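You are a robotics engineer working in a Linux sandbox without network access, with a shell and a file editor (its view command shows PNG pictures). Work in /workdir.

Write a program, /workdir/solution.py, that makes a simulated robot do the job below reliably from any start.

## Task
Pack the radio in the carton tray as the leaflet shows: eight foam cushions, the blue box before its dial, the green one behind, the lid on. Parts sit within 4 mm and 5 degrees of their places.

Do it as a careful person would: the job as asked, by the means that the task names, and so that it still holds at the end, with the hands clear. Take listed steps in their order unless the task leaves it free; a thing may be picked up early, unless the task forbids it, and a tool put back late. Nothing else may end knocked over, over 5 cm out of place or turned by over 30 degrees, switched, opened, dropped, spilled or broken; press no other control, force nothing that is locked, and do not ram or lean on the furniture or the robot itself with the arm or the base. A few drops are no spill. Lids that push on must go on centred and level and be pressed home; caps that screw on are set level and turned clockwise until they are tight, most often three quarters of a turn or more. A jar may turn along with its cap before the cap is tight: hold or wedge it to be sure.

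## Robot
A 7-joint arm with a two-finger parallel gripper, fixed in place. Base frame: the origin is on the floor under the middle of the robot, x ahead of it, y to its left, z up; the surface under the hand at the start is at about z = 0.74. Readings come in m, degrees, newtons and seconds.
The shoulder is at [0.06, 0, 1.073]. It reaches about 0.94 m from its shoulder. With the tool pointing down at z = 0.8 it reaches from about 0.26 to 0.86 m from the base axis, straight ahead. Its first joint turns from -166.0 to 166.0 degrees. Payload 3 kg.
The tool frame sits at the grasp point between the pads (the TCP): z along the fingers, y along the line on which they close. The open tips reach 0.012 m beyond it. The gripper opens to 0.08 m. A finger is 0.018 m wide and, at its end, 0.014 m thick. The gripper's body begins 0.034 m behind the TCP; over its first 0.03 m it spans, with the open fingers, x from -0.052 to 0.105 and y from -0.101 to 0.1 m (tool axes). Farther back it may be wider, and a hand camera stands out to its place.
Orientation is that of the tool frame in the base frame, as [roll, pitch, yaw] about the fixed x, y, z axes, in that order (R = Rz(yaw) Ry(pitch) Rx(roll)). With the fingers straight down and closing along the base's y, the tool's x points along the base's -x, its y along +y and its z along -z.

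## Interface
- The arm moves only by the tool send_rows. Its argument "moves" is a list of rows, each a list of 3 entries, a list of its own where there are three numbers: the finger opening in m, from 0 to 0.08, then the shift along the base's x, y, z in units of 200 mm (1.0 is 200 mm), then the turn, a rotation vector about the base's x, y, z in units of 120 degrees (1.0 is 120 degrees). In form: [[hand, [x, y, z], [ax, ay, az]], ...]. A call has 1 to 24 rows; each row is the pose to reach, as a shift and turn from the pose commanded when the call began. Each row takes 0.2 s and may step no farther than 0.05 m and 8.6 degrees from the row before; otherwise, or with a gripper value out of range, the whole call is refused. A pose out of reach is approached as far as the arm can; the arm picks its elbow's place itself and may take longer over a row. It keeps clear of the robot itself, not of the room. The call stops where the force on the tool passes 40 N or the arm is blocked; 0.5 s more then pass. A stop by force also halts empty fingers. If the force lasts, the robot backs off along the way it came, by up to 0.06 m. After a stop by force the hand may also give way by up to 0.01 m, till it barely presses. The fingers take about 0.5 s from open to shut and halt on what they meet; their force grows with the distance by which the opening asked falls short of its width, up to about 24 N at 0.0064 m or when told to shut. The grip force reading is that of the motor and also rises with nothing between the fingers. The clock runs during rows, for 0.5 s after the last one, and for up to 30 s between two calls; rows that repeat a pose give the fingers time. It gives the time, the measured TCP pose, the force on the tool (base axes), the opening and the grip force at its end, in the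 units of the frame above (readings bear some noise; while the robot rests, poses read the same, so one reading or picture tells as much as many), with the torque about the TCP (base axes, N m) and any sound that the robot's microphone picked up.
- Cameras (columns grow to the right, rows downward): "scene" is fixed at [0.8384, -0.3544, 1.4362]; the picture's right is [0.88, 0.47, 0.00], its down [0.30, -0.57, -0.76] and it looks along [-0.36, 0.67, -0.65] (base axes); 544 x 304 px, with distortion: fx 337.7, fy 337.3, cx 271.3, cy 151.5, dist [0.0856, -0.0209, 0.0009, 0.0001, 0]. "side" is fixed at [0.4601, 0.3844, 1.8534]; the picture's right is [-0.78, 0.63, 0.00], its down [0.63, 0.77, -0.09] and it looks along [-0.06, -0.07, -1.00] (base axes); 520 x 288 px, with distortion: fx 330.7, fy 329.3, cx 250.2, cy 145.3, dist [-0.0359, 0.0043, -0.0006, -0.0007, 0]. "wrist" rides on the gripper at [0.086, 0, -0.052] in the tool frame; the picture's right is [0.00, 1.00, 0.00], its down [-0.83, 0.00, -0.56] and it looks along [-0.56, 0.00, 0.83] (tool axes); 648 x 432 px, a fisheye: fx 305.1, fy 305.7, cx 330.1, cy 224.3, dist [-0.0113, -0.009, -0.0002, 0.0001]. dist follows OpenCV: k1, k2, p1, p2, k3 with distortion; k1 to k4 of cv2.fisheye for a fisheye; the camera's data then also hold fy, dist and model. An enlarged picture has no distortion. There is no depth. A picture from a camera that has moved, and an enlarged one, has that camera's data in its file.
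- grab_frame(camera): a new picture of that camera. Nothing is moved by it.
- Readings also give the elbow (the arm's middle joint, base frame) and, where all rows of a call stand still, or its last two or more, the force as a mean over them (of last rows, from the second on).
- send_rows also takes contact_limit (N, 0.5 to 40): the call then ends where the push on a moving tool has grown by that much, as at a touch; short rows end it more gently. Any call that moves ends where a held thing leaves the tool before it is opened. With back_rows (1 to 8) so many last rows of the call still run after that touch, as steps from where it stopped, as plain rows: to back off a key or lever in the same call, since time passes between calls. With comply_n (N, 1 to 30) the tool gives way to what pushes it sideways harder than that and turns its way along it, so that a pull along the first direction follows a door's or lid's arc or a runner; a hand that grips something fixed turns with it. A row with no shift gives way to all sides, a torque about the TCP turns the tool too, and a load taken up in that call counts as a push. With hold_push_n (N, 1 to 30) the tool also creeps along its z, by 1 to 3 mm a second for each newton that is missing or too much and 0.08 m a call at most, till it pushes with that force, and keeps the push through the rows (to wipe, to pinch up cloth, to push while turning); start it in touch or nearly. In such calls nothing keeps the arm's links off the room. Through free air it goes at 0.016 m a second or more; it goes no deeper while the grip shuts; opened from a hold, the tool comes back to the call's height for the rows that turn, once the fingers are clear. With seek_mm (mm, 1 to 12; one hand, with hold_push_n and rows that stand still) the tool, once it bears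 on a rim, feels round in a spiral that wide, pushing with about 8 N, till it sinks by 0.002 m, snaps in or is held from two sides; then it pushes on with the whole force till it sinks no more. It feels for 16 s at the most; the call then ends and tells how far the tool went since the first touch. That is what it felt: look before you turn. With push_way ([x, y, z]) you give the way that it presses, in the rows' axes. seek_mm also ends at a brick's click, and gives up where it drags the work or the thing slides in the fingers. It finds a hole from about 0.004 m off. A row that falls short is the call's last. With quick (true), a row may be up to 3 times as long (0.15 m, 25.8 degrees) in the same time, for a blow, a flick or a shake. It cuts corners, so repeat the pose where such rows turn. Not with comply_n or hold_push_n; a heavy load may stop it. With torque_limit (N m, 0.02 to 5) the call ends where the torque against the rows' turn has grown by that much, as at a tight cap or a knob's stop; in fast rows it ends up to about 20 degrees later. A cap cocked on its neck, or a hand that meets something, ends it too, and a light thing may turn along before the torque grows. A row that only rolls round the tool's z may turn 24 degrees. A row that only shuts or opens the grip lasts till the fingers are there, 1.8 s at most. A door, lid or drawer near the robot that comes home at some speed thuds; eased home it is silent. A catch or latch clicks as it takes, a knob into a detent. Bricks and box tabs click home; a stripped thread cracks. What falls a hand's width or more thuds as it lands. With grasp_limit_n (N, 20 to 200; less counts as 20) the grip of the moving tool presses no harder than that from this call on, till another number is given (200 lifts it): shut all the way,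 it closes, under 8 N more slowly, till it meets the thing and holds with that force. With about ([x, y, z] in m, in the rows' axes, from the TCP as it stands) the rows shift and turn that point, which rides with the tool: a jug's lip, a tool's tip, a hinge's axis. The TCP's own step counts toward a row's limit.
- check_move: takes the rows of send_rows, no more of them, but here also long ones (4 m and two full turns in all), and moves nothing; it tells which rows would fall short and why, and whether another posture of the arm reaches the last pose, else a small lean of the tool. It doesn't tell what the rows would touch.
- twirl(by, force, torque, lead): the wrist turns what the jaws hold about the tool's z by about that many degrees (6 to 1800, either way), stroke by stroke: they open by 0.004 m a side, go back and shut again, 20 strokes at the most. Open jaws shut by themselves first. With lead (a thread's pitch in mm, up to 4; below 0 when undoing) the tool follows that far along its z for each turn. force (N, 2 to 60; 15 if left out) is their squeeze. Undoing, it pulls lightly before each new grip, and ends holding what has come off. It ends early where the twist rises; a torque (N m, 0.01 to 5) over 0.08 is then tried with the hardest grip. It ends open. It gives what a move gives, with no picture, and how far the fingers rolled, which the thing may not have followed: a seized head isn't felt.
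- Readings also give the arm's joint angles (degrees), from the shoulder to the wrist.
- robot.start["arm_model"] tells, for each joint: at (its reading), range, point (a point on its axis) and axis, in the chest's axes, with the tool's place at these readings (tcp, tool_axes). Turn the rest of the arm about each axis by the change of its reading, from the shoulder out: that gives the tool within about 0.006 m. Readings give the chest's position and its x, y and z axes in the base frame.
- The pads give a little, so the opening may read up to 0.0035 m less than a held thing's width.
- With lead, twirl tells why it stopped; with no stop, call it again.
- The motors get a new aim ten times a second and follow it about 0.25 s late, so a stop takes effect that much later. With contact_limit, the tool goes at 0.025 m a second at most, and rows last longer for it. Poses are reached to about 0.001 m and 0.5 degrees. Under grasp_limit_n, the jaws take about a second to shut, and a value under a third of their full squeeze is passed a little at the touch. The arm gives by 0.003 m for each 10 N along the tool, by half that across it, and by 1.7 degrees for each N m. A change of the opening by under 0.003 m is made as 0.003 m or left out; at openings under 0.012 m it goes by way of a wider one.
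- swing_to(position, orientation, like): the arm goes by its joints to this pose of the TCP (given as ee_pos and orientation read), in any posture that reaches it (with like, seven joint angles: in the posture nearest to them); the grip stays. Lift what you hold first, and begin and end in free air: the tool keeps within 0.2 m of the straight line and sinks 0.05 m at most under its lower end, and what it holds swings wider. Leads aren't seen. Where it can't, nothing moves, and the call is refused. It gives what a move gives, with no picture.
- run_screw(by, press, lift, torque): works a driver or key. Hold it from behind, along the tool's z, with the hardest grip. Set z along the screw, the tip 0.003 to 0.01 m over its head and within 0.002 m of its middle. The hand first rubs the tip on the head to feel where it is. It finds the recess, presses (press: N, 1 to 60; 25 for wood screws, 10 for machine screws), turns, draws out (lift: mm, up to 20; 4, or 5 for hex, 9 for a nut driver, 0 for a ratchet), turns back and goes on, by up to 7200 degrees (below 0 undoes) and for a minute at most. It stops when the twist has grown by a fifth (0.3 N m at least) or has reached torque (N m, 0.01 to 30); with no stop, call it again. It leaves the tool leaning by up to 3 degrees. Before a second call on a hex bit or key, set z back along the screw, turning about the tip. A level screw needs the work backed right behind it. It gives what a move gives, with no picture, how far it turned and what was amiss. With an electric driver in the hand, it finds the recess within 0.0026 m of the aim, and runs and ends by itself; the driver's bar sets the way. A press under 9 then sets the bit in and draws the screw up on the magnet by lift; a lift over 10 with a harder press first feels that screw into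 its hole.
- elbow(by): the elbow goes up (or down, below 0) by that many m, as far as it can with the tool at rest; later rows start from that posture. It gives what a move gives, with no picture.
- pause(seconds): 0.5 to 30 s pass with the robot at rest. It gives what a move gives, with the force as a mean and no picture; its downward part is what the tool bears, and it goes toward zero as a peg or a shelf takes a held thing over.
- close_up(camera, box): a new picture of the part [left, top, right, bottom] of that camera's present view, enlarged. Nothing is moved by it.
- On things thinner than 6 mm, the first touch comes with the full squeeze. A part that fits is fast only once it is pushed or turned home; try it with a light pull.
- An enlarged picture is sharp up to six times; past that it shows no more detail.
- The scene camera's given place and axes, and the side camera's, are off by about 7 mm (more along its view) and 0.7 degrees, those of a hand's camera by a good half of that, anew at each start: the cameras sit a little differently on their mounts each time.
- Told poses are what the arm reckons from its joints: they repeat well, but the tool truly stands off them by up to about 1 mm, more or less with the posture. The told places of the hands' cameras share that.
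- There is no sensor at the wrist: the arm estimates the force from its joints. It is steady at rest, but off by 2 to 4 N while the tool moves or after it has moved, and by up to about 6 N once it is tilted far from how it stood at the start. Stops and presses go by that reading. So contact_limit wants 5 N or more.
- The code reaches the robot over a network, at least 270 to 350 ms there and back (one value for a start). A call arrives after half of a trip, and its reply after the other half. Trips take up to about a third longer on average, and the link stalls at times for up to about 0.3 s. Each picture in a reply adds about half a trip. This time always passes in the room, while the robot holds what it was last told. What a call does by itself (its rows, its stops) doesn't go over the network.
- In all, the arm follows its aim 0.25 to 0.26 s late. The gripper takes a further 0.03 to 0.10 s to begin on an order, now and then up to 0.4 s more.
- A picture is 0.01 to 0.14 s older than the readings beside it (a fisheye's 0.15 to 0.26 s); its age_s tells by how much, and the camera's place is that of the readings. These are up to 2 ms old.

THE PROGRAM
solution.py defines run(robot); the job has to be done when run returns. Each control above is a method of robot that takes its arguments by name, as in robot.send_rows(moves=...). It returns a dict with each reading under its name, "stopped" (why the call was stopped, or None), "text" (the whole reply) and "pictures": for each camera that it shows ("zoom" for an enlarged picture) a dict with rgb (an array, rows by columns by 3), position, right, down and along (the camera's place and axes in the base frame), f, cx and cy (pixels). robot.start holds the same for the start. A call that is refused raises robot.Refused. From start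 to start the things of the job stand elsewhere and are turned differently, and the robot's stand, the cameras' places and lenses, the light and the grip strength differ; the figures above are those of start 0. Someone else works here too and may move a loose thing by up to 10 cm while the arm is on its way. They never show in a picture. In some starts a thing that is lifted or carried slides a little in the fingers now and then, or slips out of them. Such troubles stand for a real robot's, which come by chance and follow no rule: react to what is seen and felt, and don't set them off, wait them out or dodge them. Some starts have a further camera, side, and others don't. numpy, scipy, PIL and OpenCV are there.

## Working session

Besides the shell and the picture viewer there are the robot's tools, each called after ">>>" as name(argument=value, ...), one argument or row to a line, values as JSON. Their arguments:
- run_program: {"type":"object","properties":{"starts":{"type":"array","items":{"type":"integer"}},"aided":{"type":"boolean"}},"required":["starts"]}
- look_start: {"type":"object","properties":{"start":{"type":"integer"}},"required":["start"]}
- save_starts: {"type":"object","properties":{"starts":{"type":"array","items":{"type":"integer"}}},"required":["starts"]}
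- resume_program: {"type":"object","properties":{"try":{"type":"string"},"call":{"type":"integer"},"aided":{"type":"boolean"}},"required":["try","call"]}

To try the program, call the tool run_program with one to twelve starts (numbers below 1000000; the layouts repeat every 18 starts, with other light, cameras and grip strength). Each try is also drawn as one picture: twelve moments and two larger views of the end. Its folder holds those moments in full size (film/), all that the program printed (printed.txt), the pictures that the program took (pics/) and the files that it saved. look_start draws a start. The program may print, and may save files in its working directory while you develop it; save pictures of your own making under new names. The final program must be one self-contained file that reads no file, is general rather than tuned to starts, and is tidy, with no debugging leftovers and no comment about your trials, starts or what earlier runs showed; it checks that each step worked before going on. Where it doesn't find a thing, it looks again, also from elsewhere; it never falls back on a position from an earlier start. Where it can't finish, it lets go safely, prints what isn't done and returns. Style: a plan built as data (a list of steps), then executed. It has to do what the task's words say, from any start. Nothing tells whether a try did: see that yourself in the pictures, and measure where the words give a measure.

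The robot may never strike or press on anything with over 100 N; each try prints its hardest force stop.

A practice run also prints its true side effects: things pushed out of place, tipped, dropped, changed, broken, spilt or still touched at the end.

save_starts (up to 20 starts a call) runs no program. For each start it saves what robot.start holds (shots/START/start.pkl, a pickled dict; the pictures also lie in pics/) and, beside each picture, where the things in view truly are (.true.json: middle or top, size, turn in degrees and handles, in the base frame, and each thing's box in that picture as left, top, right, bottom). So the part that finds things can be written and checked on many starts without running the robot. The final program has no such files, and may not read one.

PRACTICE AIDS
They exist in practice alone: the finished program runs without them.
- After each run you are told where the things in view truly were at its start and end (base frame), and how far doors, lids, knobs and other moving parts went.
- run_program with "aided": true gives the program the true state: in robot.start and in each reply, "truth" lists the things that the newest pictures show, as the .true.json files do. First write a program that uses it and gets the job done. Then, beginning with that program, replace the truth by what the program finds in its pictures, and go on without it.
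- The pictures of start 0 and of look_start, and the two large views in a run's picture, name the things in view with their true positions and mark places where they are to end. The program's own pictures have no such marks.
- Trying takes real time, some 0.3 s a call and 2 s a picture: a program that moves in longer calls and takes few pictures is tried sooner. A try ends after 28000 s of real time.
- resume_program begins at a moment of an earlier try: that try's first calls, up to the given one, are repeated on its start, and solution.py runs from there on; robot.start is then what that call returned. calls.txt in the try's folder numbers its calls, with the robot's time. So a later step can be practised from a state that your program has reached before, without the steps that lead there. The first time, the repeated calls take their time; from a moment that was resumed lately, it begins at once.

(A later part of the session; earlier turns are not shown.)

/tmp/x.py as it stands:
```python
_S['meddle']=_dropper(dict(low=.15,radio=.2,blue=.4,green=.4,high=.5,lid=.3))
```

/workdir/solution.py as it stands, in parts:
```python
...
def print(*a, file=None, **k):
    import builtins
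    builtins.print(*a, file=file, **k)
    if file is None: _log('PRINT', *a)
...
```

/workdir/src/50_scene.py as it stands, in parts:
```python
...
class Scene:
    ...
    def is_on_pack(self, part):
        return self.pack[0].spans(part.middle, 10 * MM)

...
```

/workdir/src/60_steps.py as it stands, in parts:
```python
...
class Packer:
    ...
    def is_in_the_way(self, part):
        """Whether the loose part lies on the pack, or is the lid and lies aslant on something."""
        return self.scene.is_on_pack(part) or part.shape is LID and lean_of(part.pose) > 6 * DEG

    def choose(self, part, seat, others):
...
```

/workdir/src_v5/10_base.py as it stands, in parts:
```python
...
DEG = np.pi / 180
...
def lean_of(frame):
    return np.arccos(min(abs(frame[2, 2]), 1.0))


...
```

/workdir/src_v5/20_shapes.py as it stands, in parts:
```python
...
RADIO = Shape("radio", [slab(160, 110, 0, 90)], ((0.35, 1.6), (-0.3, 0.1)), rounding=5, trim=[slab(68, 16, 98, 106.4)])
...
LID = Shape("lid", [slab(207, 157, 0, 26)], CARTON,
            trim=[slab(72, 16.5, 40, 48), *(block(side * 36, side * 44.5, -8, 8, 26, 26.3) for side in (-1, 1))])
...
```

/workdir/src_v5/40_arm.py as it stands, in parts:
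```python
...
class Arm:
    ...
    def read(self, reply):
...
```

```bash
cd /workdir && cat src/50_scene.py
```

```text
# ---------------------------------------------------------------- the scene

WIDELY = freedom((18, 18, 0.4), (0.1, 0.1, 12))
ROUGHLY = freedom((6, 6, 3), (0.2, 0.2, 4))
NEARBY = freedom((8, 8, 4), (2, 2, 5))
LEVEL = freedom((3, 3, 0.4), (0.15, 0.15, 1.5))
CLOSELY = freedom((1.2, 1.2, 0.4), (0.15, 0.15, 0.8))
UNMOVED = freedom((0.3, 0.3, 0.3), (0.1, 0.1, 0.15))
STAYED = freedom((0.15, 1.2, 0.15), (1, 0.1, 1))
SLID = freedom((3, 1.2, 4), (1, 3, 1))
GOOD_SCORE, POOR_SCORE = 0.55, 0.3
BOARD_Z = TABLE_Z + 10 * MM
LOOKOUT_Z = 1.11
HOVER = 0.05
# Rounds of places to look from, as degrees round the robot and metres from it.
LOOKOUTS = ([(80, 0.64), (65, 0.48), (45, 0.6), (25, 0.48), (10, 0.66), (-10, 0.55)],
            [(100, 0.55), (75, 0.5), (55, 0.7), (35, 0.42), (25, 0.7), (0, 0.45), (-20, 0.68), (-45, 0.55)],
            [(130, 0.55), (90, 0.7), (55, 0.45), (40, 0.72), (10, 0.55), (-5, 0.72), (-70, 0.55), (-105, 0.55)])
# Degrees of heading, metres and degrees of pitch from which the tray is seen to calibrate the camera.
STATIONS = ((-70, 0.3, 0), (-10, 0.22, -12), (45, 0.33, 15), (105, 0.22, 0), (165, 0.3, 0), (45, 0.24, -20))
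HAND_POINTS = np.concatenate([np.mgrid[low[0]:high[0]:9j, low[1]:high[1]:17j, low[2]:high[2]:3j].reshape(3, -1).T
                              for low, high in HAND])
WRIST_POINTS = 0.065 * unit(np.array(list(itertools.product((-1, 0, 1), (-1, 0, 1), (-1, 0)))))


@functools.cache
def finger_points(opening):
    return edges_of(finger_blocks(opening), 3 * MM).points


def is_clear(tools, opening, obstacles, aside, above, load=()):
    """Whether the hand, with the points of its load, keeps these margins from the obstacles and the boards."""
    bulk = np.vstack([points for tool in tools
                      for points in (apply(tool, np.vstack([HAND_POINTS, *load])), wrist_of(tool)[0] + WRIST_POINTS)])
    fingers = np.vstack([apply(tool, finger_points(opening)) for tool in tools])
    return (bulk[:, 2].min() > BOARD_Z + above and fingers[:, 2].min() > TABLE_Z - 2 * MM
            and not touches(np.vstack([bulk, fingers]), obstacles, aside, above))


def collides(part, others):
    """Whether the part would fill some of the same space as one of the others."""
    def enters(first, second):
        points = apply(inv(second.pose) @ first.pose, first.shape.core)
        return inside(points, second.shape.body + [[3 * MM], [-3 * MM]]).any()

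    return any(enters(part, other) or enters(other, part) for other in others)


class Scene:
    """Knows where the parts are (loose, held or in the pack, which begins with the tray) and moves among them."""

    def __init__(self, robot, shapes):
        self.robot = robot
        self.arm = Arm(robot)
        self.mount = inv(self.arm.tool) @ told_pose(robot.start["pictures"]["wrist"])
        self.skew = np.eye(4)
        self.names = Counter(shape.name for shape in shapes)
        self.loose, self.pack, self.places, self.racks = [], [], [], {}
        self.held = self.grip = self.grip_width = None

    def standing(self, *but):
        return [part for part in self.loose + self.pack if part not in but]

    def obstacles(self, *but):
        return self.standing(*but) + list(self.racks.values())

    def is_on_pack(self, part):
        return self.pack[0].spans(part.middle, 10 * MM)

    def missing(self):
        return self.names - Counter(part.shape.name for part in self.standing())

    def go_high(self, goal):
        """Rises clear of everything and swings to a pose up there, which also untwists the arm."""
        if self.arm.aim[2, 3] < LOOKOUT_Z - 0.02:
            self.arm.move(raised(self.arm.aim, LOOKOUT_Z - self.arm.aim[2, 3]))
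        return self.arm.swing(goal)

    def can_pass(self, tools, obstacles, aside):
        load = [apply(inv(self.grip), self.held.shape.edges.points)] if self.held else []
        return is_clear(tools, self.arm.opening, obstacles, aside, 12 * MM, load)

    def overpass(self, goal):
        """Poses over the tool and over the goal, no higher than the parts between them call for."""
        for height in np.arange(min(self.arm.aim[2, 3], goal[2, 3]), 1.3, 0.01):
            ends = [raised(end, max(height - end[2, 3], 0)) for end in (self.arm.aim, goal)]
            if self.can_pass(waypoints(*ends, 0.02), self.obstacles(), 15 * MM):
                break
        return ends

    def travel(self, goal):
        """Goes up, across and down to the goal with an empty hand. Tells whether it arrived."""
        if self.arm.twisted:
            self.go_high(tool_at(around(bearing(goal[:3, 3]), 0.55, LOOKOUT_Z), bearing(goal[:3, 3])))
        return self.arm.move(*self.overpass(goal), goal)

    def carry(self, goal):
        """Takes the held part to the goal. It stays low until it is near the pack, so that it can't fall far."""
        start = raised(self.arm.aim, 0.02)
        level = waypoints(start, raised(goal, start[2, 3] - goal[2, 3]), 0.02)
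        low = list(itertools.takewhile(lambda tool: self.can_pass([tool], self.pack, 25 * MM), level))
        if 2 < len(low) < len(level):
            self.arm.move(*self.overpass(low[-1]))
        return self.arm.move(*self.overpass(goal)) and self.arm.move(goal, touch=12)

    def look(self):
        picture = self.robot.grab_frame(camera="wrist")["pictures"]["wrist"]
        return [View(picture, self.arm.width, self.mount, self.skew)]

    def look_at(self, target, distance, headings, pitches=(0, -10, -20, -30)):
        """The view of the target from the first of the headings and pitches that the arm can take, if any."""
        in_view = apply(self.mount, distance * np.array([0, -np.sin(8 * DEG), np.cos(8 * DEG)]))
        for pitch, heading in itertools.product(np.multiply(pitches, DEG), headings):
            tool = tool_at(target - apply(tool_at((0, 0, 0), heading, pitch), in_view), heading, pitch)
            if reachable(tool, 0.31) and is_clear([tool], self.arm.opening, self.obstacles(), 15 * MM, 20 * MM):
                return self.look() if self.travel(tool) else []
        return []

    def look_round(self, target, distance, yaw, pitches=(-10, -20, 0, -30)):
        """Two views of the target, along or square to that yaw, from as near the robot's side as can be."""
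        headings = yaw + np.arange(4) * 90 * DEG
        views = []
        for heading in sorted(headings, key=lambda heading: abs(wrap(heading - bearing(target) - 10 * DEG))):
            if len(views) < 2:
                views += self.look_at(target, distance, heading + np.array([0, 20, -20]) * DEG, pitches)
        return views

    def missing_shapes(self):
        """What the missing parts can look like; at the start, nothing has fallen over yet."""
        return [shape for shape in SHAPES if shape.name in self.missing() and (self.pack or shape not in LYING)]

    def adopt(self, fits, views):
        """Adds the fitted parts, the most evident first. With a calibrated camera, all views have to bear them out."""
        for found in sorted(fits, key=evidence, reverse=True):
            part, = found.parts
            if found.score > 0.5 and part.shape.name in self.missing() and not collides(part, self.standing()):
                found = fit(views, [part], self.standing(), NEARBY) if self.pack else found
                if found.score > 0.5 and part.middle[2] > TABLE_Z:
                    self.loose += found.parts

    def discover_level(self, views, ground, allowed=lambda part: True):
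        """Adds the missing parts that the views show standing level at that height."""
        guesses = [(view, Part(shape, place)) for view, shape in itertools.product(views, self.missing_shapes())
                   for place in spot(view, shape, 8 if shape in CAPS else 3, ground)]
        self.adopt([recognise([view], guess, self.standing(), ROUGHLY) for view, guess in guesses
                    if allowed(guess) and not collides(guess, self.standing())], views)

    def discover(self, views):
        """Adds the missing parts that the views show: level on the table, level on the pack, and lying tilted."""
        self.discover_level(views, TABLE_Z + 5 * MM)
        for top in sorted({round(part.top, 2) for part in self.pack}, reverse=True):
            self.discover_level(views, top, self.is_on_pack)
        if self.pack and len(views) > 1:
            self.adopt([recognise(views, Part(shape, place), self.standing(), NEARBY)
                        for shape in self.missing_shapes() for place in spot_fallen(views, shape, self.standing(), 3)],
                       views)

    def survey(self):
        """Looks over the table, each time from other places, until no part is missing."""
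        for lookouts in LOOKOUTS:
            if not self.missing():
                return
            tools = [tool_at(around(azimuth * DEG, radius, LOOKOUT_Z), azimuth * DEG, 12 * DEG)
                     for azimuth, radius in lookouts]
            if norm(tools[-1] - self.arm.aim) < norm(tools[0] - self.arm.aim):
                tools.reverse()
            self.discover([view for tool in tools if self.go_high(tool) for view in self.look()])

    def search_round(self, place, guesses=()):
        """Looks for the missing parts near a place where one was last known to be, and then all over the table."""
        headings = bearing(place) + np.add.outer([-60, 0, 60], [0, 30, -30]) * DEG
        views = [view for choices in headings for view in self.look_at((*place[:2], BOARD_Z), 0.38, choices)]
        self.adopt([recognise(views, guess, self.standing(), NEARBY) for guess in guesses], views)
        self.discover(views)
        self.survey()

    def inspect(self, part):
        """Looks closely at a loose part, across its corners, and returns it as it is seen, or None if it is gone."""
        views = self.look_round(part.middle, 0.12 + norm(part.shape.size), yaw_of(part.pose) + 45 * DEG)
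        self.loose.remove(part)
        found = recognise(views, part, self.standing(), NEARBY)
        if found.score < GOOD_SCORE:
            self.search_round(part.middle)
            return None
        part, = found.parts
        if lean_of(part.pose) < 2 * DEG:
            part, = fit(views, [Part(part.shape, levelled(part.pose, part.pose[2, 3]))], self.standing(), CLOSELY).parts
        self.loose.append(part)
        return part

    def locate(self, name, order=lambda part: 0):
        """The first loose part of that name in the given order, freshly seen, or None if it had to be sought anew."""
        if all(part.shape.name != name for part in self.loose):
            self.survey()
        known = [part for part in self.loose if part.shape.name == name]
        if not known:
            raise Trouble(f"no {name} is to be seen")
        return self.inspect(min(known, key=order))

    def begin(self):
        """Finds the parts, and by the tray how the camera sits on the hand."""
        tray = self.locate(TRAY.name)
        if not tray:
            return
        views = [view for turn, distance, pitch in STATIONS
                 for view in self.look_at(tray.middle, distance, [bearing(tray.middle) + turn * DEG], [pitch])]
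        skew = calibrate(views, tray)
        if skew is None:
            return
        self.skew = skew
        if tray := self.inspect(tray):
            self.loose.remove(tray)
            self.pack = [Part(TRAY, levelled(tray.pose, TABLE_Z))]
            self.places = [Part(part.shape, levelled(part.pose, BOARD_Z)) for part in self.loose]

    def depth(self, point):
        """How far the point lies inside the stretch of table on which parts have stood; below zero outside it."""
        outlines = np.vstack([part.outline[:, :2] for part in self.places + self.pack])
        return cv2.pointPolygonTest(cv2.convexHull(outlines.astype(np.float32)), point[:2], True)

    def take(self, part, taken, width):
        """Notes that the fingers hold the part, which counts as taken from now on, where it is that wide."""
        self.loose.remove(part)
        self.held, self.grip, self.grip_width = taken, inv(taken.pose) @ self.arm.tool, width
        self.arm.loaded = True
        if part.shape is LID and part.pose[2, 3] < BOARD_Z + 5 * MM:
            self.places.append(Part(LID, levelled(part.pose, BOARD_Z)))
        if part.shape in BOXES:
            self.racks.setdefault(part.shape, Part(RACK, raised(part.pose, -2 * MM)))

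    def let_go(self):
        """Opens the fingers just enough, lifts the hand and returns the part as it was left."""
        arm = self.arm
        arm.loaded = False
        arm.set_fingers(min(self.grip_width + 12 * MM, WIDE_OPEN))
        part, self.held = Part(self.held.shape, arm.tool @ inv(self.grip)), None
        arm.move(raised(arm.aim, HOVER), step=0.02)
        return part

    def squashed(self):
        """The held part as it looks: a soft one shrinks as a whole along the line on which the fingers close."""
        share = min((self.arm.width + 0.6 * MM) / self.grip_width, 1) if self.held.shape.soft else 1
        return Part(self.held.shape, self.arm.tool @ np.diag([1, share, 1, 1]) @ inv(self.grip))

    def see_held(self, views):
        """Updates the grip and tells whether the held part was seen; it has slid only if that fits clearly better."""
        stretch = 0.6 * MM / self.arm.width if self.held.shape.soft else 1e-5
        spreads = [np.r_[spread[:6], stretch] for spread in (STAYED, SLID)]
        found = fit_warily(views, [self.squashed()], self.standing(), spreads, self.arm.tool)
        if found.edges > GOOD_SCORE:
            self.grip = self.grip @ inv(pose(found.change[:3], found.change[3:6]))
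        return found.edges > POOR_SCORE

    def see_group(self, views, group, spreads, least=GOOD_SCORE):
        """Updates the places of parts that stand together, and tells whether they were seen."""
        middle = raised(group[0].pose, np.mean([part.middle[2] for part in group]) - group[0].pose[2, 3])
        others = self.standing(*group) + ([self.squashed()] if self.held else [])
        found = fit_warily(views, group, others, spreads, middle)
        if found.edges < least or found.count < 80:
            return False
        for part in group:
            part.pose = motion(middle, found.change * (1, 1, 0, 0, 0, 1, 0)) @ part.pose
        return True

    def look_round_pack(self, distance, turn, pitches):
        middle = np.mean([part.middle for part in self.pack], axis=0)
        return self.look_round(middle, distance, yaw_of(self.pack[0].pose) + turn * DEG, pitches)

    def see_pack(self, pitch):
        """Two views in which the pack is seen; if it isn't where it was, it is sought from above first."""
        for least in (GOOD_SCORE, GOOD_SCORE, POOR_SCORE):
            views = self.look_round_pack(0.28, 45, (pitch, -20, 0, -30))
            if self.see_group(views, self.pack, (CLOSELY, ROUGHLY), least):
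                return views
            self.find_pack()
        raise Trouble("the pack isn't to be seen")

    def find_pack(self):
        """Moves the pack to where views from above best bear it out, within a good 10 cm of where it was."""
        views = self.look_round_pack(0.38, 0, (10, 0, -10))
        shifts = itertools.product(*[np.linspace(-0.09, 0.09, 5)] * 2, [0])
        fits = [fit(views, moved(self.pack, pose(shift)), self.loose, WIDELY) for shift in shifts]
        best = max(fits, key=lambda found: found.edges)
        if best.edges > 0.2:
            for part, seen in zip(self.pack, best.parts):
                part.pose = levelled(seen.pose, part.pose[2, 3])
```

```bash
cd /workdir && cat src/30_vision.py
```

```text
# ---------------------------------------------------------------- seeing

Fit = namedtuple("Fit", "parts edges score count change", defaults=[None])
BLURS = (4.0, 2.0, 1.0)
FEWEST_POINTS = 12


def freedom(shift, turn, stretch=1e-5):
    """How far a pose may be off: millimetres along and degrees about each axis, and a share of its width."""
    return np.r_[np.multiply(shift, MM), np.multiply(turn, DEG), stretch]


def sample(image, pixels):
    places = pixels.reshape(-1, pixels.shape[-2], 2).astype(np.float32)
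    values = cv2.remap(image, places, None, cv2.INTER_LINEAR, borderMode=cv2.BORDER_REPLICATE)
    return values.reshape(pixels.shape[:-1] + image.shape[2:])


def doubled(normals):
    """Directions at twice their angle, so that opposite ones are alike."""
    return np.stack([normals[..., 0] ** 2 - normals[..., 1] ** 2, 2 * normals[..., 0] * normals[..., 1]], axis=-1)


def hue_of(rgb):
    logs = np.log(rgb + 12)
    return logs[..., [0, 2]] - logs[..., [1]]


def likeness(rgb, shape):
    """1 where the colour is the shape's, falling to 0 for other colours."""
    hue = hue_of(rgb)
    return np.clip(1 - norm(hue - np.clip(hue, *shape.colour), axis=-1) / 0.06, 0, 1).astype(np.float32)


def grain_of(rgb):
    """The doubled normal of the edge at each pixel: of length 1 at a clear edge, short in a plain area."""
    layers = np.dstack([np.log(rgb.mean(axis=2) + 30), 1.5 * hue_of(cv2.GaussianBlur(rgb, None, 0.8))])
    slopes = np.stack([cv2.Sobel(layers, -1, 1, 0), cv2.Sobel(layers, -1, 0, 1)], axis=-1) / 8
    return doubled(slopes).sum(axis=2) / ((slopes ** 2).sum(axis=(2, 3))[..., None] + 0.015 ** 2)


def told_pose(picture):
    axes = np.column_stack([picture["right"], picture["down"], picture["along"]])
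    return pose(picture["position"], Rotation.from_matrix(axes).as_rotvec())


class View:
    """A picture of the wrist camera, which is told to sit at mount on the tool and is off that by skew."""

    def __init__(self, picture, opening, mount, skew):
        self.rgb = cv2.GaussianBlur(picture["rgb"].astype(np.float32), None, 0.6)
        self.focus = np.array([picture["f"], picture["fy"]])
        self.centre = np.array([picture["cx"], picture["cy"]])
        self.bend = np.r_[picture["dist"][3::-1], 1]
        self.told = told_pose(picture)
        self.camera = self.told @ skew
        self.tool = self.told @ inv(mount)
        self.hand = np.vstack([finger_blocks(opening), HAND[:1]])
        grain = grain_of(self.rgb)
        self.grain = {blur: cv2.GaussianBlur(grain, None, blur) for blur in BLURS}

    def project(self, points, camera=None):
        local = apply(inv(self.camera if camera is None else camera), points)
        angle = np.arctan2(norm(local[..., :2], axis=-1), local[..., 2]).clip(max=1.3)
        return self.centre + self.focus * unit(local[..., :2]) * (angle * np.polyval(self.bend, angle ** 2))[..., None]

    def ahead(self, level):
        """The x and y at which the camera's axis meets that level."""
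        eye, along = self.camera[:3, 3], self.camera[:3, 2]
        return eye[:2] + along[:2] * (level - eye[2]) / along[2]

    def shows(self, points, parts=()):
        """Which points are in the picture, hidden neither by the hand nor by one of the parts."""
        pixels = self.project(points)
        shown = ((pixels > 4) & (pixels < np.subtract(self.rgb.shape[1::-1], 5))).all(axis=1)
        shown &= norm((pixels - self.centre) / self.focus, axis=1) < 56 * DEG
        for frame, blocks in [(self.tool, self.hand)] + [(part.pose, part.shape.blocks) for part in parts]:
            back = inv(frame)
            shown[shown] = ~blocked(apply(back, points[shown]), apply(back, self.camera[:3, 3]), blocks)
        return shown

    def edges(self, part, everything):
        """The part's edge points that are in view; a rounded edge is seen where the line of sight grazes it."""
        points, along, first, second, convex = part.shape.edges
        rays = apply(inv(part.pose), self.camera[:3, 3]) - points
        facing = np.column_stack([(unit(rays) * first).sum(axis=1), (unit(rays) * second).sum(axis=1)])
        outline = convex & (facing.prod(axis=1) < 0)
        outward = unit(np.where(outline[:, None], abs(facing[:, 1:]) * first + abs(facing[:, :1]) * second,
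                                first + second))
        seen = outline | (facing.min(axis=1) > 0.05)
        seen &= self.shows(apply(part.pose, points + 0.2 * MM * (first + second)), everything)
        points = apply(part.pose, points + part.shape.rounding[:, None] * (outward - first - second))[seen]
        pixels = self.project(points)
        ways = unit(self.project(points + MM * along[seen] @ part.pose[:3, :3].T) - pixels)
        blur = 0.5 * part.shape.rounding * ~outline * self.focus[0] / norm(rays, axis=1)
        return points, pixels, ways[:, ::-1] * (1, -1), blur[seen]


@dataclass
class Sight:
    """Edge points in a view: their pixels, their edges' normals there, and how blurred those are."""
    view: View
    points: np.ndarray
    pixels: np.ndarray
    normals: np.ndarray
    blur: np.ndarray

    def agreement(self, blur=BLURS[-1], shifts=0):
        """For each point, how well the picture has an edge there that runs the right way."""
        return (sample(self.view.grain[blur], self.pixels + shifts) * doubled(self.normals)).sum(axis=-1)

    def snapped(self, reach):
        """The pixels moved across their edges onto the picture's, without those that meet none."""
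        steps = np.arange(-reach - 1, reach + 1.1, 0.5)
        across = self.pixels[:, None] + steps[:, None] * self.normals[:, None]
        ways = self.normals[:, None, ::-1] * (1, -1)
        lines = np.mean([sample(self.view.rgb, across + side * ways) for side in (-3, -1.5, 0, 1.5, 3)], axis=0)
        slope = norm(lines[:, 2:] - lines[:, :-2], axis=-1) / (norm(lines.mean(axis=1), axis=-1)[:, None] + 50)
        before, here, after = slope[:, :-2], slope[:, 1:-1], slope[:, 2:]
        peaks = ((here >= before) & (here > after)) * here * np.exp(-2 * (steps[2:-2] / reach) ** 2)
        best = np.arange(len(peaks)), peaks.argmax(axis=1)
        offsets = steps[2:-2][best[1]] + 0.25 * ((after - before) / (abs(2 * here - before - after) + 1e-9))[best]
        pixels = self.pixels + offsets[:, None] * self.normals
        blur = np.hypot(self.blur, 0.03 / (here[best] + 1e-9))
        met = peaks[best] > 0.01
        return Sight(self.view, self.points[met], pixels[met], self.normals[met], blur[met])

    def shifts(self, move, camera=None):
        return self.view.project(apply(move, self.points), camera) - self.pixels

    def misfit(self, move, camera=None):
        return (self.shifts(move, camera) * self.normals).sum(axis=1) / np.hypot(0.8, self.blur)


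def sights_of(views, parts, others):
    """What each of the views shows of the parts, if that is enough to go by."""
    sights = [Sight(view, *map(np.concatenate, zip(*[view.edges(part, [*parts, *others]) for part in parts])))
              for view in views]
    return [sight for sight in sights if len(sight.points) >= FEWEST_POINTS]


def best_change(errors, spread, first):
    """The change, expected to be of about the size of spread, that makes all errors but the stray ones small."""
    def costs(scaled):
        gaps = errors(scaled * spread)
        return np.r_[np.sign(gaps) * np.sqrt(np.log1p(gaps ** 2)), scaled]

    return least_squares(costs, first / spread, xtol=1e-4, ftol=1e-4, max_nfev=25).x * spread


def search(sights, spread, frame):
    """Tries many changes of pose, ever closer to those that agree best with the pictures."""
    slopes = [(sight, 10 * np.array([sight.shifts(motion(frame, change)) for change in np.diag(spread / 10)]))
              for sight in sights]
    across = np.hstack([(slope * sight.normals).sum(axis=2) for sight, slope in slopes])
    pixels_moved = np.sqrt((across ** 2).mean(axis=1)) + 1e-6
    random = np.random.default_rng(0)
    tries = np.vstack([0 * spread, random.normal(size=(1500, len(spread)))])
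    for blur in np.repeat(BLURS, 2):
        scores = np.hstack([sight.agreement(blur, np.tensordot(tries, slope, 1)) for sight, slope in slopes])
        best = tries[np.argsort(0.003 * (tries ** 2).sum(axis=1) - scores.mean(axis=1))[:30]]
        jitter = random.normal(size=(600, len(spread))) * np.minimum(0.6 * blur / pixels_moved, 0.4)
        tries = np.vstack([best, np.repeat(best, 20, axis=0) + jitter])
    return best[0] * spread


def judge(views, parts, others):
    """Rates parts where they are taken to be, from 0 to 1: by their edges, and by these and their colour (score)."""
    sights = sights_of(views, parts, others)
    if not sights:
        return Fit(parts, 0.0, 0.0, 0)
    colours = []
    for view, part in itertools.product(views, parts):
        skin = apply(part.pose, part.shape.skin)
        colours.extend(likeness(sample(view.rgb, view.project(skin)), part.shape)[view.shows(skin, [*parts, *others])])
    colour = min(np.mean(colours) / 0.6, 1) if len(colours) > 3 else 1
    agreement = np.concatenate([sight.agreement() for sight in sights])
    return Fit(parts, agreement.mean(), agreement.mean() * colour, len(agreement))


def evidence(found):
    """Grows with each edge point that the pictures bear out and falls with each that they don't."""
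    return (found.score - 0.35) * found.count


def fit(views, parts, others, spread, frame=None):
    """Moves the parts, as one body and by about spread along the frame's axes, to where the pictures have them."""
    frame = parts[0].pose if frame is None else frame
    change = 0 * spread
    for reach in (None, 4, 3, 2):
        back = inv(motion(frame, change))
        sights = sights_of(views, moved(parts, motion(frame, change)), others)
        if sights and reach is None:
            change = search(sights, spread, frame)
        elif sights:
            sights = [sight.snapped(reach) for sight in sights]
            change = best_change(lambda new: np.hstack([sight.misfit(motion(frame, new) @ back) for sight in sights]),
                                 spread, change)
    return judge(views, moved(parts, motion(frame, change)), others)._replace(change=change)


def fit_warily(views, parts, others, spreads, frame):
    """The fit within the first, narrow spread, unless that within the second is clearly better."""
    narrow, wide = [fit(views, parts, others, spread, frame) for spread in spreads]
    return wide if wide.edges > narrow.edges + 0.03 else narrow


def guises(part):
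    """What else a part with this outline could be: a cushion opens up or down, towards any corner."""
    if part.shape in CAPS:
        return [Part(shape, part.pose @ upright(0, 0, 0, turn * 90 * DEG)) for shape in CAPS for turn in range(4)]
    return [part] + [Part(part.shape, part.pose @ upright(0, 0, 0, np.pi))] * (part.shape in LYING)


def recognise(views, part, others, spread):
    """Fits a loose part, then takes the guise that the pictures bear out best."""
    found = fit(views, [part], others, spread)
    likeliest = sorted(guises(found.parts[0]), key=lambda guise: -evidence(judge(views, [guise], others)))
    return max([fit(views, [guise], others, spread / 3) for guise in likeliest[:2]], key=evidence)


def spot(view, shape, count, ground):
    """Likely poses of such a part at that height, found by its top face in a picture redrawn as from above."""
    step = max(shape.size[0] / 45, 2 * MM)
    level = ground + shape.size[2]
    eye, along = view.camera[:3, 3], view.camera[:3, 2]
    extent = np.arange(-1.1, 1.1, step / (eye[2] - level)) * (eye[2] - level)
    x, y = np.meshgrid(*[extent + eye[axis] + along[axis] * (eye[2] - level) for axis in (0, 1)])
    places = np.dstack([x, y, np.full_like(x, level)])
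    blurred = cv2.GaussianBlur(view.rgb, None, 0.3 * step * view.focus[0] / (eye[2] - level))
    above = sample(blurred, view.project(places))
    shown = view.shows(places.reshape(-1, 3)).reshape(x.shape).astype(np.float32)
    grain = cv2.GaussianBlur(grain_of(above), None, 1.0) * shown[..., None]
    layers = [grain[..., 0], grain[..., 1], likeness(above, shape) * shown]

    outline = abs(shape.edges.points[:, 2] - shape.size[2]) < 0.5 * MM
    radius = int(norm(shape.size[:2]) / 2 / step) + 1
    cells = np.dstack([*np.meshgrid(*[np.arange(-radius, radius + 1) * step] * 2), np.zeros((2 * radius + 1,) * 2)])
    yaws = np.arange(0, shape.period, 6 * DEG)
    scores = []
    for yaw in yaws:
        turn = upright(0, 0, 0, yaw)
        columns, rows = (apply(turn, shape.edges.points[outline])[:, :2] / step + radius).round().astype(int).T
        rim = np.zeros(cells.shape[:2] + (2,))
        np.add.at(rim, (rows, columns), -doubled(apply(turn, shape.edges.along[outline])) / outline.sum())
        face = (abs(apply(inv(turn), cells)[..., :2]) < shape.size[:2] / 2 - step).all(axis=-1)
        first, second, colour = (cv2.filter2D(layer, -1, kernel, borderType=cv2.BORDER_CONSTANT)
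                                 for layer, kernel in zip(layers, (rim[..., 0], rim[..., 1], face / face.sum())))
        scores.append((first + second) * colour)
    best, best_yaw = np.max(scores, axis=0), yaws[np.argmax(scores, axis=0)]
    poses = []
    while len(poses) < count and best.max() > 0.12:
        peak = np.unravel_index(best.argmax(), best.shape)
        poses.append(upright(x[peak], y[peak], ground, best_yaw[peak]))
        best[np.hypot(x - x[peak], y - y[peak]) < 0.4 * shape.size[1]] = 0
    return poses


def likely_middles(views, shape, others, random):
    """Points over the table and the others, and their odds of being the middle of a blob of the shape's colour."""
    count = (300, 1000)
    middles = np.dstack([*random.uniform(-0.35, 0.35, (2, *count)), np.full(count, TABLE_Z)])
    middles[..., :2] += random.choice([view.ahead(TABLE_Z) for view in views], count)
    for part in sorted(others, key=lambda part: part.top):
        middles[part.spans(middles, 0) & (random.random(count) < 0.5), 2] = part.top
    middles[..., 2] += shape.size.min() / 2 + random.exponential(0.025, count)
    odds, sightings = np.ones(count), np.zeros(count)
    for view in views:
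        colour = likeness(view.rgb, shape)
        blobs = cv2.GaussianBlur(colour, None, 5) - cv2.GaussianBlur(colour, None, norm(shape.size) * view.focus[0])
        shown = view.shows(middles.reshape(-1, 3), others).reshape(count)
        odds[shown] *= 0.1 + 5 * sample(blobs, view.project(middles))[shown].clip(min=0)
        sightings += shown
    odds = (odds * (sightings > 1) + 1e-9).ravel()
    return middles.reshape(-1, 3), odds / odds.sum()


def spot_fallen(views, shape, others, count):
    """Likely poses of a part that may lie tilted: random tries, the best of which climb to where they fit."""
    points, along, first, second, _ = edges_of(np.array([[-shape.size / 2, shape.size / 2]]), 1)

    def scores(tries, blur):
        turns = Rotation.from_rotvec(tries[:, 3:]).as_matrix().transpose(0, 2, 1)
        places = tries[:, None, :3] + points @ turns
        total = 0
        for view in views:
            rays = view.camera[:3, 3] - places
            seen = np.maximum(((first @ turns) * rays).sum(axis=-1), ((second @ turns) * rays).sum(axis=-1)) > 0
            pixels = view.project(places)
            ways = unit(view.project(places + MM * along @ turns) - pixels)
            total -= (sample(view.grain[blur], pixels) * doubled(ways) * seen[..., None]).sum(axis=(1, 2))
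        return total

    random = np.random.default_rng(0)
    turns = Rotation.random(200000, random_state=random)
    turns = turns[turns.apply((0, 0, 1))[:, 2] > np.cos(55 * DEG)].as_rotvec()
    middles, odds = likely_middles(views, shape, others, random)
    tries = np.hstack([random.choice(middles, len(turns), p=odds), turns])
    best = tries[np.argsort(-np.hstack([scores(some, BLURS[0]) for some in np.array_split(tries, 10)]))[:250]]
    for blur in np.repeat(BLURS, (4, 2, 1)):
        jitter = blur * MM * np.repeat([1, 2.5 / norm(shape.size)], 3) * random.normal(size=(20, len(best), 6))
        tries = best + jitter * np.linspace(0, 1.5, 20)[:, None, None]
        results = scores(tries.reshape(-1, 6), blur).reshape(20, -1)
        best = tries[results.argmax(axis=0), np.arange(len(best))]
    best = best[np.argsort(-results.max(axis=0))]
    poses = []
    while len(poses) < count and len(best):
        poses.append(pose(best[0, :3], best[0, 3:]) @ pose((0, 0, -shape.size[2] / 2)))
        best = best[norm(best[:, :3] - best[0, :3], axis=1) > 15 * MM]
    return poses


def calibrate(views, tray):
    """The camera's skew on its mount that makes views of the tray from several sides agree."""
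    sights = []
    for view in views:
        found = fit([view], [tray], [], freedom((5, 5, 4), (0.5, 0.5, 1.5)))
        if found.score > 0.6:
            sights.append((sights_of([view], found.parts, [])[0].snapped(2), inv(found.parts[0].pose)))
    if len(sights) < 4:
        return None
    level = levelled(tray.pose, TABLE_Z)

    def errors(change):
        skew, tray_pose = pose(change[:3], change[3:6]), level @ upright(*change[6:8], 0, change[8])
        return np.hstack([sight.misfit(tray_pose @ back, sight.view.told @ skew) for sight, back in sights])

    change = best_change(errors, np.r_[freedom((4, 4, 6), (0.5, 0.5, 0.5))[:6], 0.01, 0.01, 3 * DEG], np.zeros(9))
    return pose(change[:3], change[3:6]) if np.median(abs(errors(change))) < 0.8 else None
```

```bash
cd /workdir && rm -rf src_v6 && cp -r src src_v6 && python - <<'E'
p='src/60_steps.py'
s=open(p).read()
old='''        """Whether the loose part lies on the pack, or is the lid and lies aslant on something."""
        return self.scene.is_on_pack(part) or part.shape is LID and lean_of(part.pose) > 6 * DEG
'''
new='''        """Whether the loose part lies on the pack, or is a big one that lies aslant on something."""
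        return self.scene.is_on_pack(part) or part.shape in (RADIO, LID) and lean_of(part.pose) > 6 * DEG
'''
assert old in s
open(p,'w').write(s.replace(old,new))
E
grep -n "STEP" runs/045_start87/log.txt | head -30; ls runs/045_start87 | head -40; cat build.sh; cat dev/hook.py | head -120
```

```text
1:[0 0s] STEP 1 find the tray
153:[51 136s] STEP 2 low cushion 1
167:[74 188s] STEP 3 low cushion 2
182:[97 239s] STEP 4 low cushion 3
198:[121 293s] STEP 5 low cushion 4
223:[151 372s] STEP 6 low cushion 4
249:[194 473s] STEP 7 low cushion 1
264:[216 518s] STEP 8 low cushion 4
281:[239 571s] STEP 9 radio
307:[286 688s] STEP 10 low cushion 4
335:[301 730s] STEP 11 low cushion 4
calls.txt
film
film.png
frames.pkl
log.txt
pics
printed.txt
solution.py
state1.pkl
state10.pkl
state11.pkl
state2.pkl
state3.pkl
state4.pkl
state5.pkl
state6.pkl
state7.pkl
state8.pkl
state9.pkl
views.pkl
#!/bin/bash
cd /workdir; cat src/*.py > solution.py
[ "$1" != final ] && cat dev/hook.py >> solution.py
[ -n "$2" ] && cat $2 >> solution.py
python -c "import ast;ast.parse(open('solution.py').read())" && wc -l solution.py


# ======== development hooks
import time as _time, pickle as _pickle, traceback as _tb, sys as _sys
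np.set_printoptions(precision=1, suppress=True, linewidth=200)
_LOG = open('log.txt', 'w'); _S = {'n': 0, 'truth': [], 'calls': 0, 't': 0, 'views': [], 'k': 0}
def _log(*a):
    print(f"[{_S['calls']} {_S['t']:.0f}s]", *a, file=_LOG, flush=True)
_KIND = {'shallow carton tray': 'tray', 'red table radio': 'radio', 'blue lead box': 'blue box', 'green aerial box': 'green box', 'carton lid with a handle': 'lid', 'foam cushion cap': 'cushion'}
_ALL = SHAPES + [RACK]
_NAMES = dict(zip(_ALL, 'tray radio lid low high blue green blueflat blueedge greenflat greenedge rack'.split())); _SH = {v: k for k, v in _NAMES.items()}
_short = _NAMES.get
def _pk(P): return [(_NAMES[p.shape], p.pose.copy()) for p in P]
def _up(L): return [Part(_SH[n], p) for n, p in L]
def _d(a, b):
    e = inv(b) @ a
    return f"{e[:3, 3] / MM}{turn_of(e) / DEG}"
def _vs(part, views):
    L = [x for v in views for x in v.rec['truth'] if _KIND.get(x['name']) == part.shape.name]
    if not L or abs(np.linalg.det(part.pose) - 1) > 1e-3: return ''
    c = apply(part.pose, (0, 0, part.shape.blocks[:, 1, 2].max() / 2))
    x = min(L, key=lambda x: norm(c - x['centre']))
    return f"vs {(c - x['centre']) / MM} yaw {wrap(yaw_of(part.pose) - x['yaw'] * DEG, np.pi / 2) / DEG:.1f} tilt {lean_of(part.pose) / DEG:.1f}/{x['tilt']}"
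class _Robot:
    def __init__(self, robot):
        self._r = robot; self.start = robot.start; self.Refused = robot.Refused
    def __getattr__(self, name):
        def call(**k):
            row = name == 'send_rows' and _S.get('meddle') and _S['meddle'](k)
            if row:
                w = min(_S['packer'].scene.grip_width + 0.012, 0.08); rows = [list(x) for x in k['moves'][:row + 1]]
                for x in rows[-2:]: x[0] = w
                self._r.send_rows(moves=rows); _S['calls'] += 1; k = dict(moves=[[w, [0, 0, 0], [0, 0, 0]]] * 2)
            r = getattr(self._r, name)(**k); _S['calls'] += 1
            if row: r['stopped'] = 'MEDDLE the held thing left the tool'
            pass; _S['t'] = r.get('t', _S['t'])
            if name == 'send_rows' and _S.get('film') and _S['film']():
                f = self._r.grab_frame(camera='wrist'); _S['calls'] += 1; _S.setdefault('frames', []).append((f"{_S['calls']} w{r['gripper_width'] * 1000:.1f} F{np.array(r['contact_force'])}", cv2.imencode('.png', f['pictures']['wrist']['rgb'])[1]))
            if name == 'elbow' or (name == 'send_rows' and abs(r['joint angles'][2]) > 70): _log(name, 'JOINTS', r['joint angles'], r['elbow'])
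            if 'out of reach' in r['text'] and name == 'send_rows': _log('SHORT', r['ee_pos'], [l for l in r['text'].split('\n') if 'out of reach' in l])
            if name == 'grab_frame': _S['truth'] = r.get('truth') or []
            elif r.get('stopped') or 'heard' in r['text'] or 'ound' in r['text']:
                _log('STOP', (r.get('stopped') or '').split(';')[0].replace('the force on the tool changed by as much as was asked','touch').replace('stopped in ',''), np.array(r['ee_pos']) * 1000, 'F', r['contact_force'], 'w', r['gripper_width'], *[l for l in r['text'].split('\n') if 'ound' in l or 'heard' in l])
            return r
        return call
_view_init = View.__init__
def _vi(self, picture, opening, mount, skew):
    _view_init(self, picture, opening, mount, skew); _S['n'] += 1; self.n = _S['n']; sc = _S.get('scene')
    self.rec = dict(n=self.n, call=_S['calls'], pic={k: v for k, v in picture.items() if k != 'rgb'}, png=cv2.imencode('.png', picture['rgb'])[1], opening=opening, mount=mount, skew=skew, truth=_S['truth'], fits=[], standing=_pk(sc.standing()) if sc else [], who=_sys._getframe(3).f_code.co_name)
    _S['views'].append(self.rec)
View.__init__ = _vi
def _noting(name, skip):
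    old = globals()[name]
    def new(views, parts, others, spread, *frame):
        f = old(views, parts, others, spread, *frame); fr = _sys._getframe(1)
        while fr.f_code.co_name.startswith('<'): fr = fr.f_back
        who = fr.f_code.co_name
        if who not in skip and views:
            parts = parts if isinstance(parts, list) else [parts]
            for v in views: v.rec['fits'].append(dict(who=who, parts=_pk(parts), others=_pk(others), spread=spread, frame=frame, found=_pk(f.parts), score=f.score, views=[v.n for v in views]))
            _log(f"  v{'+'.join(str(v.n) for v in views)} {who} {_short(f.parts[0].shape)}x{len(parts)} {f.score:.2f}/{f.count} moved", _d(f.parts[0].pose, parts[0].pose) if not frame else f"{f.change[:3] / MM}{f.change[3:6] / DEG}", _vs(f.parts[0], views))
        return f
    globals()[name] = new
_noting('fit', ('recognise', 'calibrate', 'fit_warily', 'find_pack')); _noting('recognise', ('discover', 'find_fallen')); _noting('fit_warily', ())
def _wrapm(cls, name, after, before=None):
    if not hasattr(cls, name): return
    old = getattr(cls, name)
    def new(self, *a, **k):
        if before: before(self, *a)
        r = old(self, *a, **k)
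        if after: after(self, r, *a)
        return r
    setattr(cls, name, new)
_wrapm(Scene, 'discover', lambda s, r, *a: _log('discover', len(s.loose), [(_short(p.shape), (p.middle * 1000).round().astype(int).tolist(), round(lean_of(p.pose) / DEG)) for p in s.loose[-2:]], 'missing', dict(s.missing())))
_wrapm(Scene, 'begin', lambda s, r: _log('skew', s.skew[:3, 3] / MM, turn_of(s.skew) / DEG))
_wrapm(Arm, 'set_fingers', lambda s, r, o: o or _log(f'fingers {o * 1000:.0f} -> {s.width * 1000:.1f} F {s.force}'))
_wrapm(Packer, 'choose', lambda s, r, part, seat, o: part in s.scene.loose and _log('CHOOSE', _short(part.shape), seat.place, r and (r.hold.tips, f"head {wrist_turn(part.pose @ r.stance @ r.grip) / DEG:.0f} pitch {np.arcsin(r.grip[2, 0]) / DEG:.0f}")))
_wrapm(Packer, 'is_seated', lambda s, r, seat, views: r or _log('SEATED False', _short(seat.shape), seat.place))
_wrapm(Packer, 'lower', lambda s, r, seat, hold: _log('lower', r, _d(s.arm.tool @ inv(s.scene.grip), s.seat_pose(seat, hold.offset)), s.arm.force))
for _m in ('drag', 'push'): _wrapm(Packer, _m, lambda s, r, p, o: _log('DRAGGED to', r, p.middle * 1000, f'lean {lean_of(s.arm.aim) / DEG:.0f}'), lambda s, p, o: _log('DRAGGED from', _short(p.shape), p.middle * 1000, f'tilt {lean_of(p.pose) / DEG:.0f}'))
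_wrapm(Packer, 'transfer', None, lambda s, p, c, new: _log('TRANSFER', _short(p.shape), (p.middle * 1000).round(), '->', _short(new.shape), f"lean {lean_of(p.pose @ c.stance @ c.grip) / DEG:.0f} head {wrist_turn(p.pose @ c.stance @ c.grip) / DEG:.0f}"))
_wrapm(Packer, 'set_down', None, lambda s, place: _log('SETDOWN', place[:3, 3] * 1000, f"lean {lean_of(place @ s.scene.grip) / DEG:.0f} head {wrist_turn(place @ s.scene.grip) / DEG:.0f}"))
_wrapm(Scene, 'find_pack', lambda s, r: _log('FINDPACK', s.pack[0].middle * 1000))
def _err(s, r, *a):
    if _sys._getframe(2).f_code.co_name == 'lower': _log('  err', (s.tool[:3, 3] - a[-1][:3, 3]) / MM, turn_of(s.tool @ inv(a[-1])) / DEG)
_wrapm(Arm, 'move', _err)
def _near(s, r, place, *g):
    _log('NEAR', (place * 1000).round(), [(x['name'][:6], (np.array(x['centre']) * 1000).round().astype(int).tolist(), x['tilt']) for x in _S['truth'] if norm(np.array(x['centre'][:2]) - place[:2]) < 0.13 and 'board' not in x['name']])
_wrapm(Scene, 'search_round', _near)
_wrapm(Scene, 'look', lambda s, r: _S.update(scene=s))
_SEATS = {st.arguments[0]: n for n, st in enumerate(PLAN) if st.arguments}
def _save(packer, name):
    sc = packer.scene; _S['k'] += 1
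    _pickle.dump(dict(call=_S['calls'], mount=sc.mount, skew=sc.skew, loose=_pk(sc.loose), pack=_pk(sc.pack), racks={_NAMES[k]: v.pose for k, v in sc.racks.items()}, vacated=_pk(sc.places), dial=packer.dial_known, arm={k: v for k, v in vars(sc.arm).items() if k != 'robot'}, seated=[(_SEATS[s], sc.pack.index(p)) for s, p in packer.seated.items()]), open(f"state{_S['k']}.pkl", 'wb'))
    _log('STEP', _S['k'], name)
def _restore(packer, st):
    sc = packer.scene
    sc.mount, sc.skew, sc.loose, sc.pack, sc.racks, sc.places, packer.dial_known = st['mount'], st['skew'], _up(st['loose']), _up(st['pack']), {_SH[k]: Part(RACK, v) for k, v in st['racks'].items()}, _up(st['vacated']), st['dial']
    vars(sc.arm).update(st['arm']); sc.places = sc.places + [Part(p.shape, levelled(p.pose, BOARD_Z)) for p in sc.loose if len(sc.places) < 12]; packer.seated = {PLAN[n].arguments[0]: sc.pack[i] for n, i in st['seated']}
_wrapm(Packer, '__init__', lambda s, r, *a: (_S.update(packer=s), _S.get('resume') and (_restore(s, _S['resume']), _S.get('review') and s.review())))
def _wrap_step(step):
    def action(packer, *a):
        _save(packer, step.name)
        if 'tuck' in step.name: _log('TUCK', [(seat.place[3], round(apply(inv(side), packer.seated[seat].outline)[:, 0].min() / MM + 28, 1)) for seat, side in packer.proud_sides()])
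        if step.name == _S.get('until'): raise Trouble('dev stop')
        _S['step'] = step.name
        return _S.get('override', {}).get(step.name, step.action)(packer, *a)
    return step._replace(action=action)
PLAN = [_wrap_step(step) for step in PLAN]
def _score(robot):
    T = {}
    for cam in ('scene', 'wrist'):
        for x in robot.grab_frame(camera=cam).get('truth') or []: T[x['name'], tuple(np.round(x['centre'], 3))] = x
    T = list(T.values()); tray = [x for x in T if 'tray' in x['name']]
    if not tray: return
    tray = tray[0]; F = inv(upright(*tray['centre'][:2], 0, tray['yaw'] * DEG)); out = {}
    for x in T:
        n = _KIND.get(x['name']); c = apply(F, x['centre']) / MM
        if n in (None, 'tray'): continue
        if n == 'cushion': n = 'low' if c[2] < 800 else 'high'
```

```bash
cd /workdir && echo "RESUME='/workdir/runs/045_start87/state11.pkl'" > /tmp/x.py && sed -n 120,200p dev/hook.py && ./build.sh dev /tmp/x.py
```

```text
        if n == 'cushion': n = 'low' if c[2] < 800 else 'high'
        g = {'low': (71, 46, 771.7), 'high': (71, 46, 842), 'radio': (0, 0, 815), 'blue box': (0, 65, 803.7), 'green box': (0, 65, 803.7), 'lid': (0, 0, 872)}[n]
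        out.setdefault(n[:5], []).append(f"{norm(abs(c) - g):.1f}" + ('' if n == 'high' else f"/{abs(wrap(x['yaw'] - tray['yaw'], 90)):.0f}") + (f"T{x['tilt']}" if abs(wrap(x['tilt'], 90)) > 1 else ''))
    _log('SCORE', *[k + ' ' + ','.join(v) for k, v in out.items()])
def _dropper(chance, seed=0):
    st = dict(held=None, steps=set())
    def meddle(k):
        sc = _S['packer'].scene
        if 'rng' not in st: st['rng'] = np.random.default_rng(int(abs(sc.arm.tool[:3, 3]).sum() * 1e5) + seed)
        if sc.held is None or not sc.arm.loaded: return 0
        if sc.held is not st['held']:
            st.update(held=sc.held, n=0, go=_S['step'] not in st['steps'] and st['rng'].random() < chance.get(_S['step'].split()[0], 0), when=st['rng'].choice([2, 3])); st['steps'].add(_S['step'])
        st['n'] += 1
        if st['go'] and st['n'] == st['when']: return int(st['rng'].integers(1, max(len(k['moves']), 2)))
    return meddle
_run = run
def print(*a, file=None, **k):
    import builtins
    builtins.print(*a, file=file, **k)
    if file is None: _log('PRINT', *a)
def run(robot):
    t = _time.time()
    try:
        r = _Robot(robot)
        if robot.start['t'] > 1:
            _S['resume'] = _pickle.load(open(RESUME, 'rb')); r.start = dict(robot.start, **r.grab_frame(camera='wrist'))
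        _run(r)
    except Exception: _tb.print_exc(file=_LOG); print(_tb.format_exc()[-300:])
    try: _score(robot)
    except Exception: _tb.print_exc(file=_LOG)
    _log('END real', round(_time.time() - t), 'cpu', round(_time.process_time()))
    _pickle.dump(_S.get('frames', []), open('frames.pkl', 'wb'))
    _pickle.dump(_S['views'], open('views.pkl', 'wb'))
1637 solution.py
```

>>> resume_program(
  try="045_start87",
  call=301,
  aided=true,
)

```text
start 87: the program ran to its end; ended at 1375 s after 272 calls; force stops 0; side effects: none; picture: runs/046_start87/film.png
truly, at the start (base frame, m): shallow carton tray middle [0.718, 0.01, 0.757], turned -72.0 degrees; foam cushion cap middle [0.599, 0.414, 0.777], turned -89.0 degrees; foam cushion cap middle [0.601, 0.322, 0.777], turned 1.0 degrees; foam cushion cap middle [0.602, 0.23, 0.777], turned 91.0 degrees; foam cushion cap middle [0.702, 0.232, 0.777], turned -179.0 degrees; foam cushion cap middle [0.701, 0.324, 0.777], turned 133.0 degrees; foam cushion cap middle [0.699, 0.416, 0.777], turned -133.0 degrees; foam cushion cap middle [0.801, 0.325, 0.777], turned -41.0 degrees; foam cushion cap middle [0.802, 0.233, 0.777], turned 45.0 degrees; red table radio middle [0.613, -0.24, 0.802], turned 66.0 degrees; blue lead box middle [0.607, -0.414, 0.811], turned -2.0 degrees; green aerial box middle [0.606, -0.458, 0.811], turned -2.0 degrees; carton lid with a handle middle [0.789, -0.34, 0.773], turned -92.0 degrees; board for foam cushions middle [0.721, 0.324, 0.744], turned -89.0 degrees
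truly, at the end (base frame, m): shallow carton tray middle [0.734, -0.038, 0.757], turned -75.0 degrees; foam cushion cap middle [0.708, -0.118, 0.772], turned 105.0 degrees; foam cushion cap middle [0.671, 0.018, 0.772], turned -74.0 degrees; foam cushion cap middle [0.759, 0.042, 0.772], turned -165.0 degrees; foam cushion cap middle [0.797, -0.094, 0.772], turned 105.0 degrees; foam cushion cap middle [0.708, -0.118, 0.842], turned 58.0 degrees; foam cushion cap middle [0.759, 0.041, 0.842], turned -117.0 degrees; foam cushion cap middle [0.796, -0.094, 0.842], turned 143.0 degrees; foam cushion cap middle [0.672, 0.018, 0.842], turned -24.0 degrees; red table radio middle [0.734, -0.038, 0.815], turned -75.0 degrees; blue lead box middle [0.673, -0.054, 0.804], turned -74.0 degrees; green aerial box middle [0.796, -0.021, 0.804], turned -74.0 degrees; carton lid with a handle middle [0.733, -0.039, 0.872], turned -75.0 degrees; board for the radio middle [0.714, -0.347, 0.755], turned -92.0 degrees; leaflet for the packed radio middle [1.015, -0.116, 0.873], turned -89.0 degrees
```

```bash
cd /workdir && ./build.sh final && awk 'length>120{print FILENAME": "FNR}' solution.py; python -m pyflakes solution.py 2>&1 | head; python - <<'E'
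import ast,re,collections
s=open('/workdir/solution.py').read()
t=ast.parse(s)
names=set()
for n in ast.walk(t):
    if isinstance(n,(ast.FunctionDef,ast.ClassDef)): names.add(n.name)
    if isinstance(n,ast.Name) and isinstance(n.ctx,ast.Store): names.add(n.id)
    if isinstance(n,ast.Attribute) and isinstance(n.ctx,ast.Store): names.add(n.attr)
for n in sorted(names):
    if len(re.findall(r'\b'+n+r'\b',s))<2: print('once',n)
print(re.findall(r'open\(|truth|pickle|print\(.*',s))
E
cat > dev/truthcheck.py <<'E'
"""Reads pasted 'truly, at the end' lines from stdin and prints errors relative to the tray."""
import sys,re,numpy as np
for line in sys.stdin:
    if 'middle' not in line: 
        continue
    items=re.findall(r'([a-z ]+?) middle \[([^\]]+)\], turned (-?[\d.]+)',line)
    T=[(n.strip(),np.array(eval(c))*1000,float(y)) for n,c,y in items]
    tray=[x for x in T if 'tray' in x[0]][0]
    a=np.radians(tray[2]); R=np.array([[np.cos(a),np.sin(a)],[-np.sin(a),np.cos(a)]])
    out=[]
    for n,c,y in T:
        p=np.r_[R@(c[:2]-tray[1][:2]),c[2]]
        g=None
        if 'cap' in n: k,g=('low',(71,46,771.7)) if c[2]<800 else ('high',(71,46,842))
        elif 'table radio' in n: k,g='radio',(0,0,815)
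        elif 'box' in n and 'board' not in n: k,g=n[:4],(0,65,803.7)
        elif 'lid' in n and 'board' not in n: k,g='lid',(0,0,872)
        if g: out.append(f"{k} {np.linalg.norm(abs(p)-g):.1f}"+('' if k=='high' else f"/{abs((y-tray[2]+45)%90-45):.0f}"))
    print(len(out),*out,sep=', ')
E
```

```text
1484 solution.py
python3.13: No module named pyflakes
once force
once run
['print(f"Stopped because {trouble}. Not done:", ", ".join(step.name for step in left))']
```

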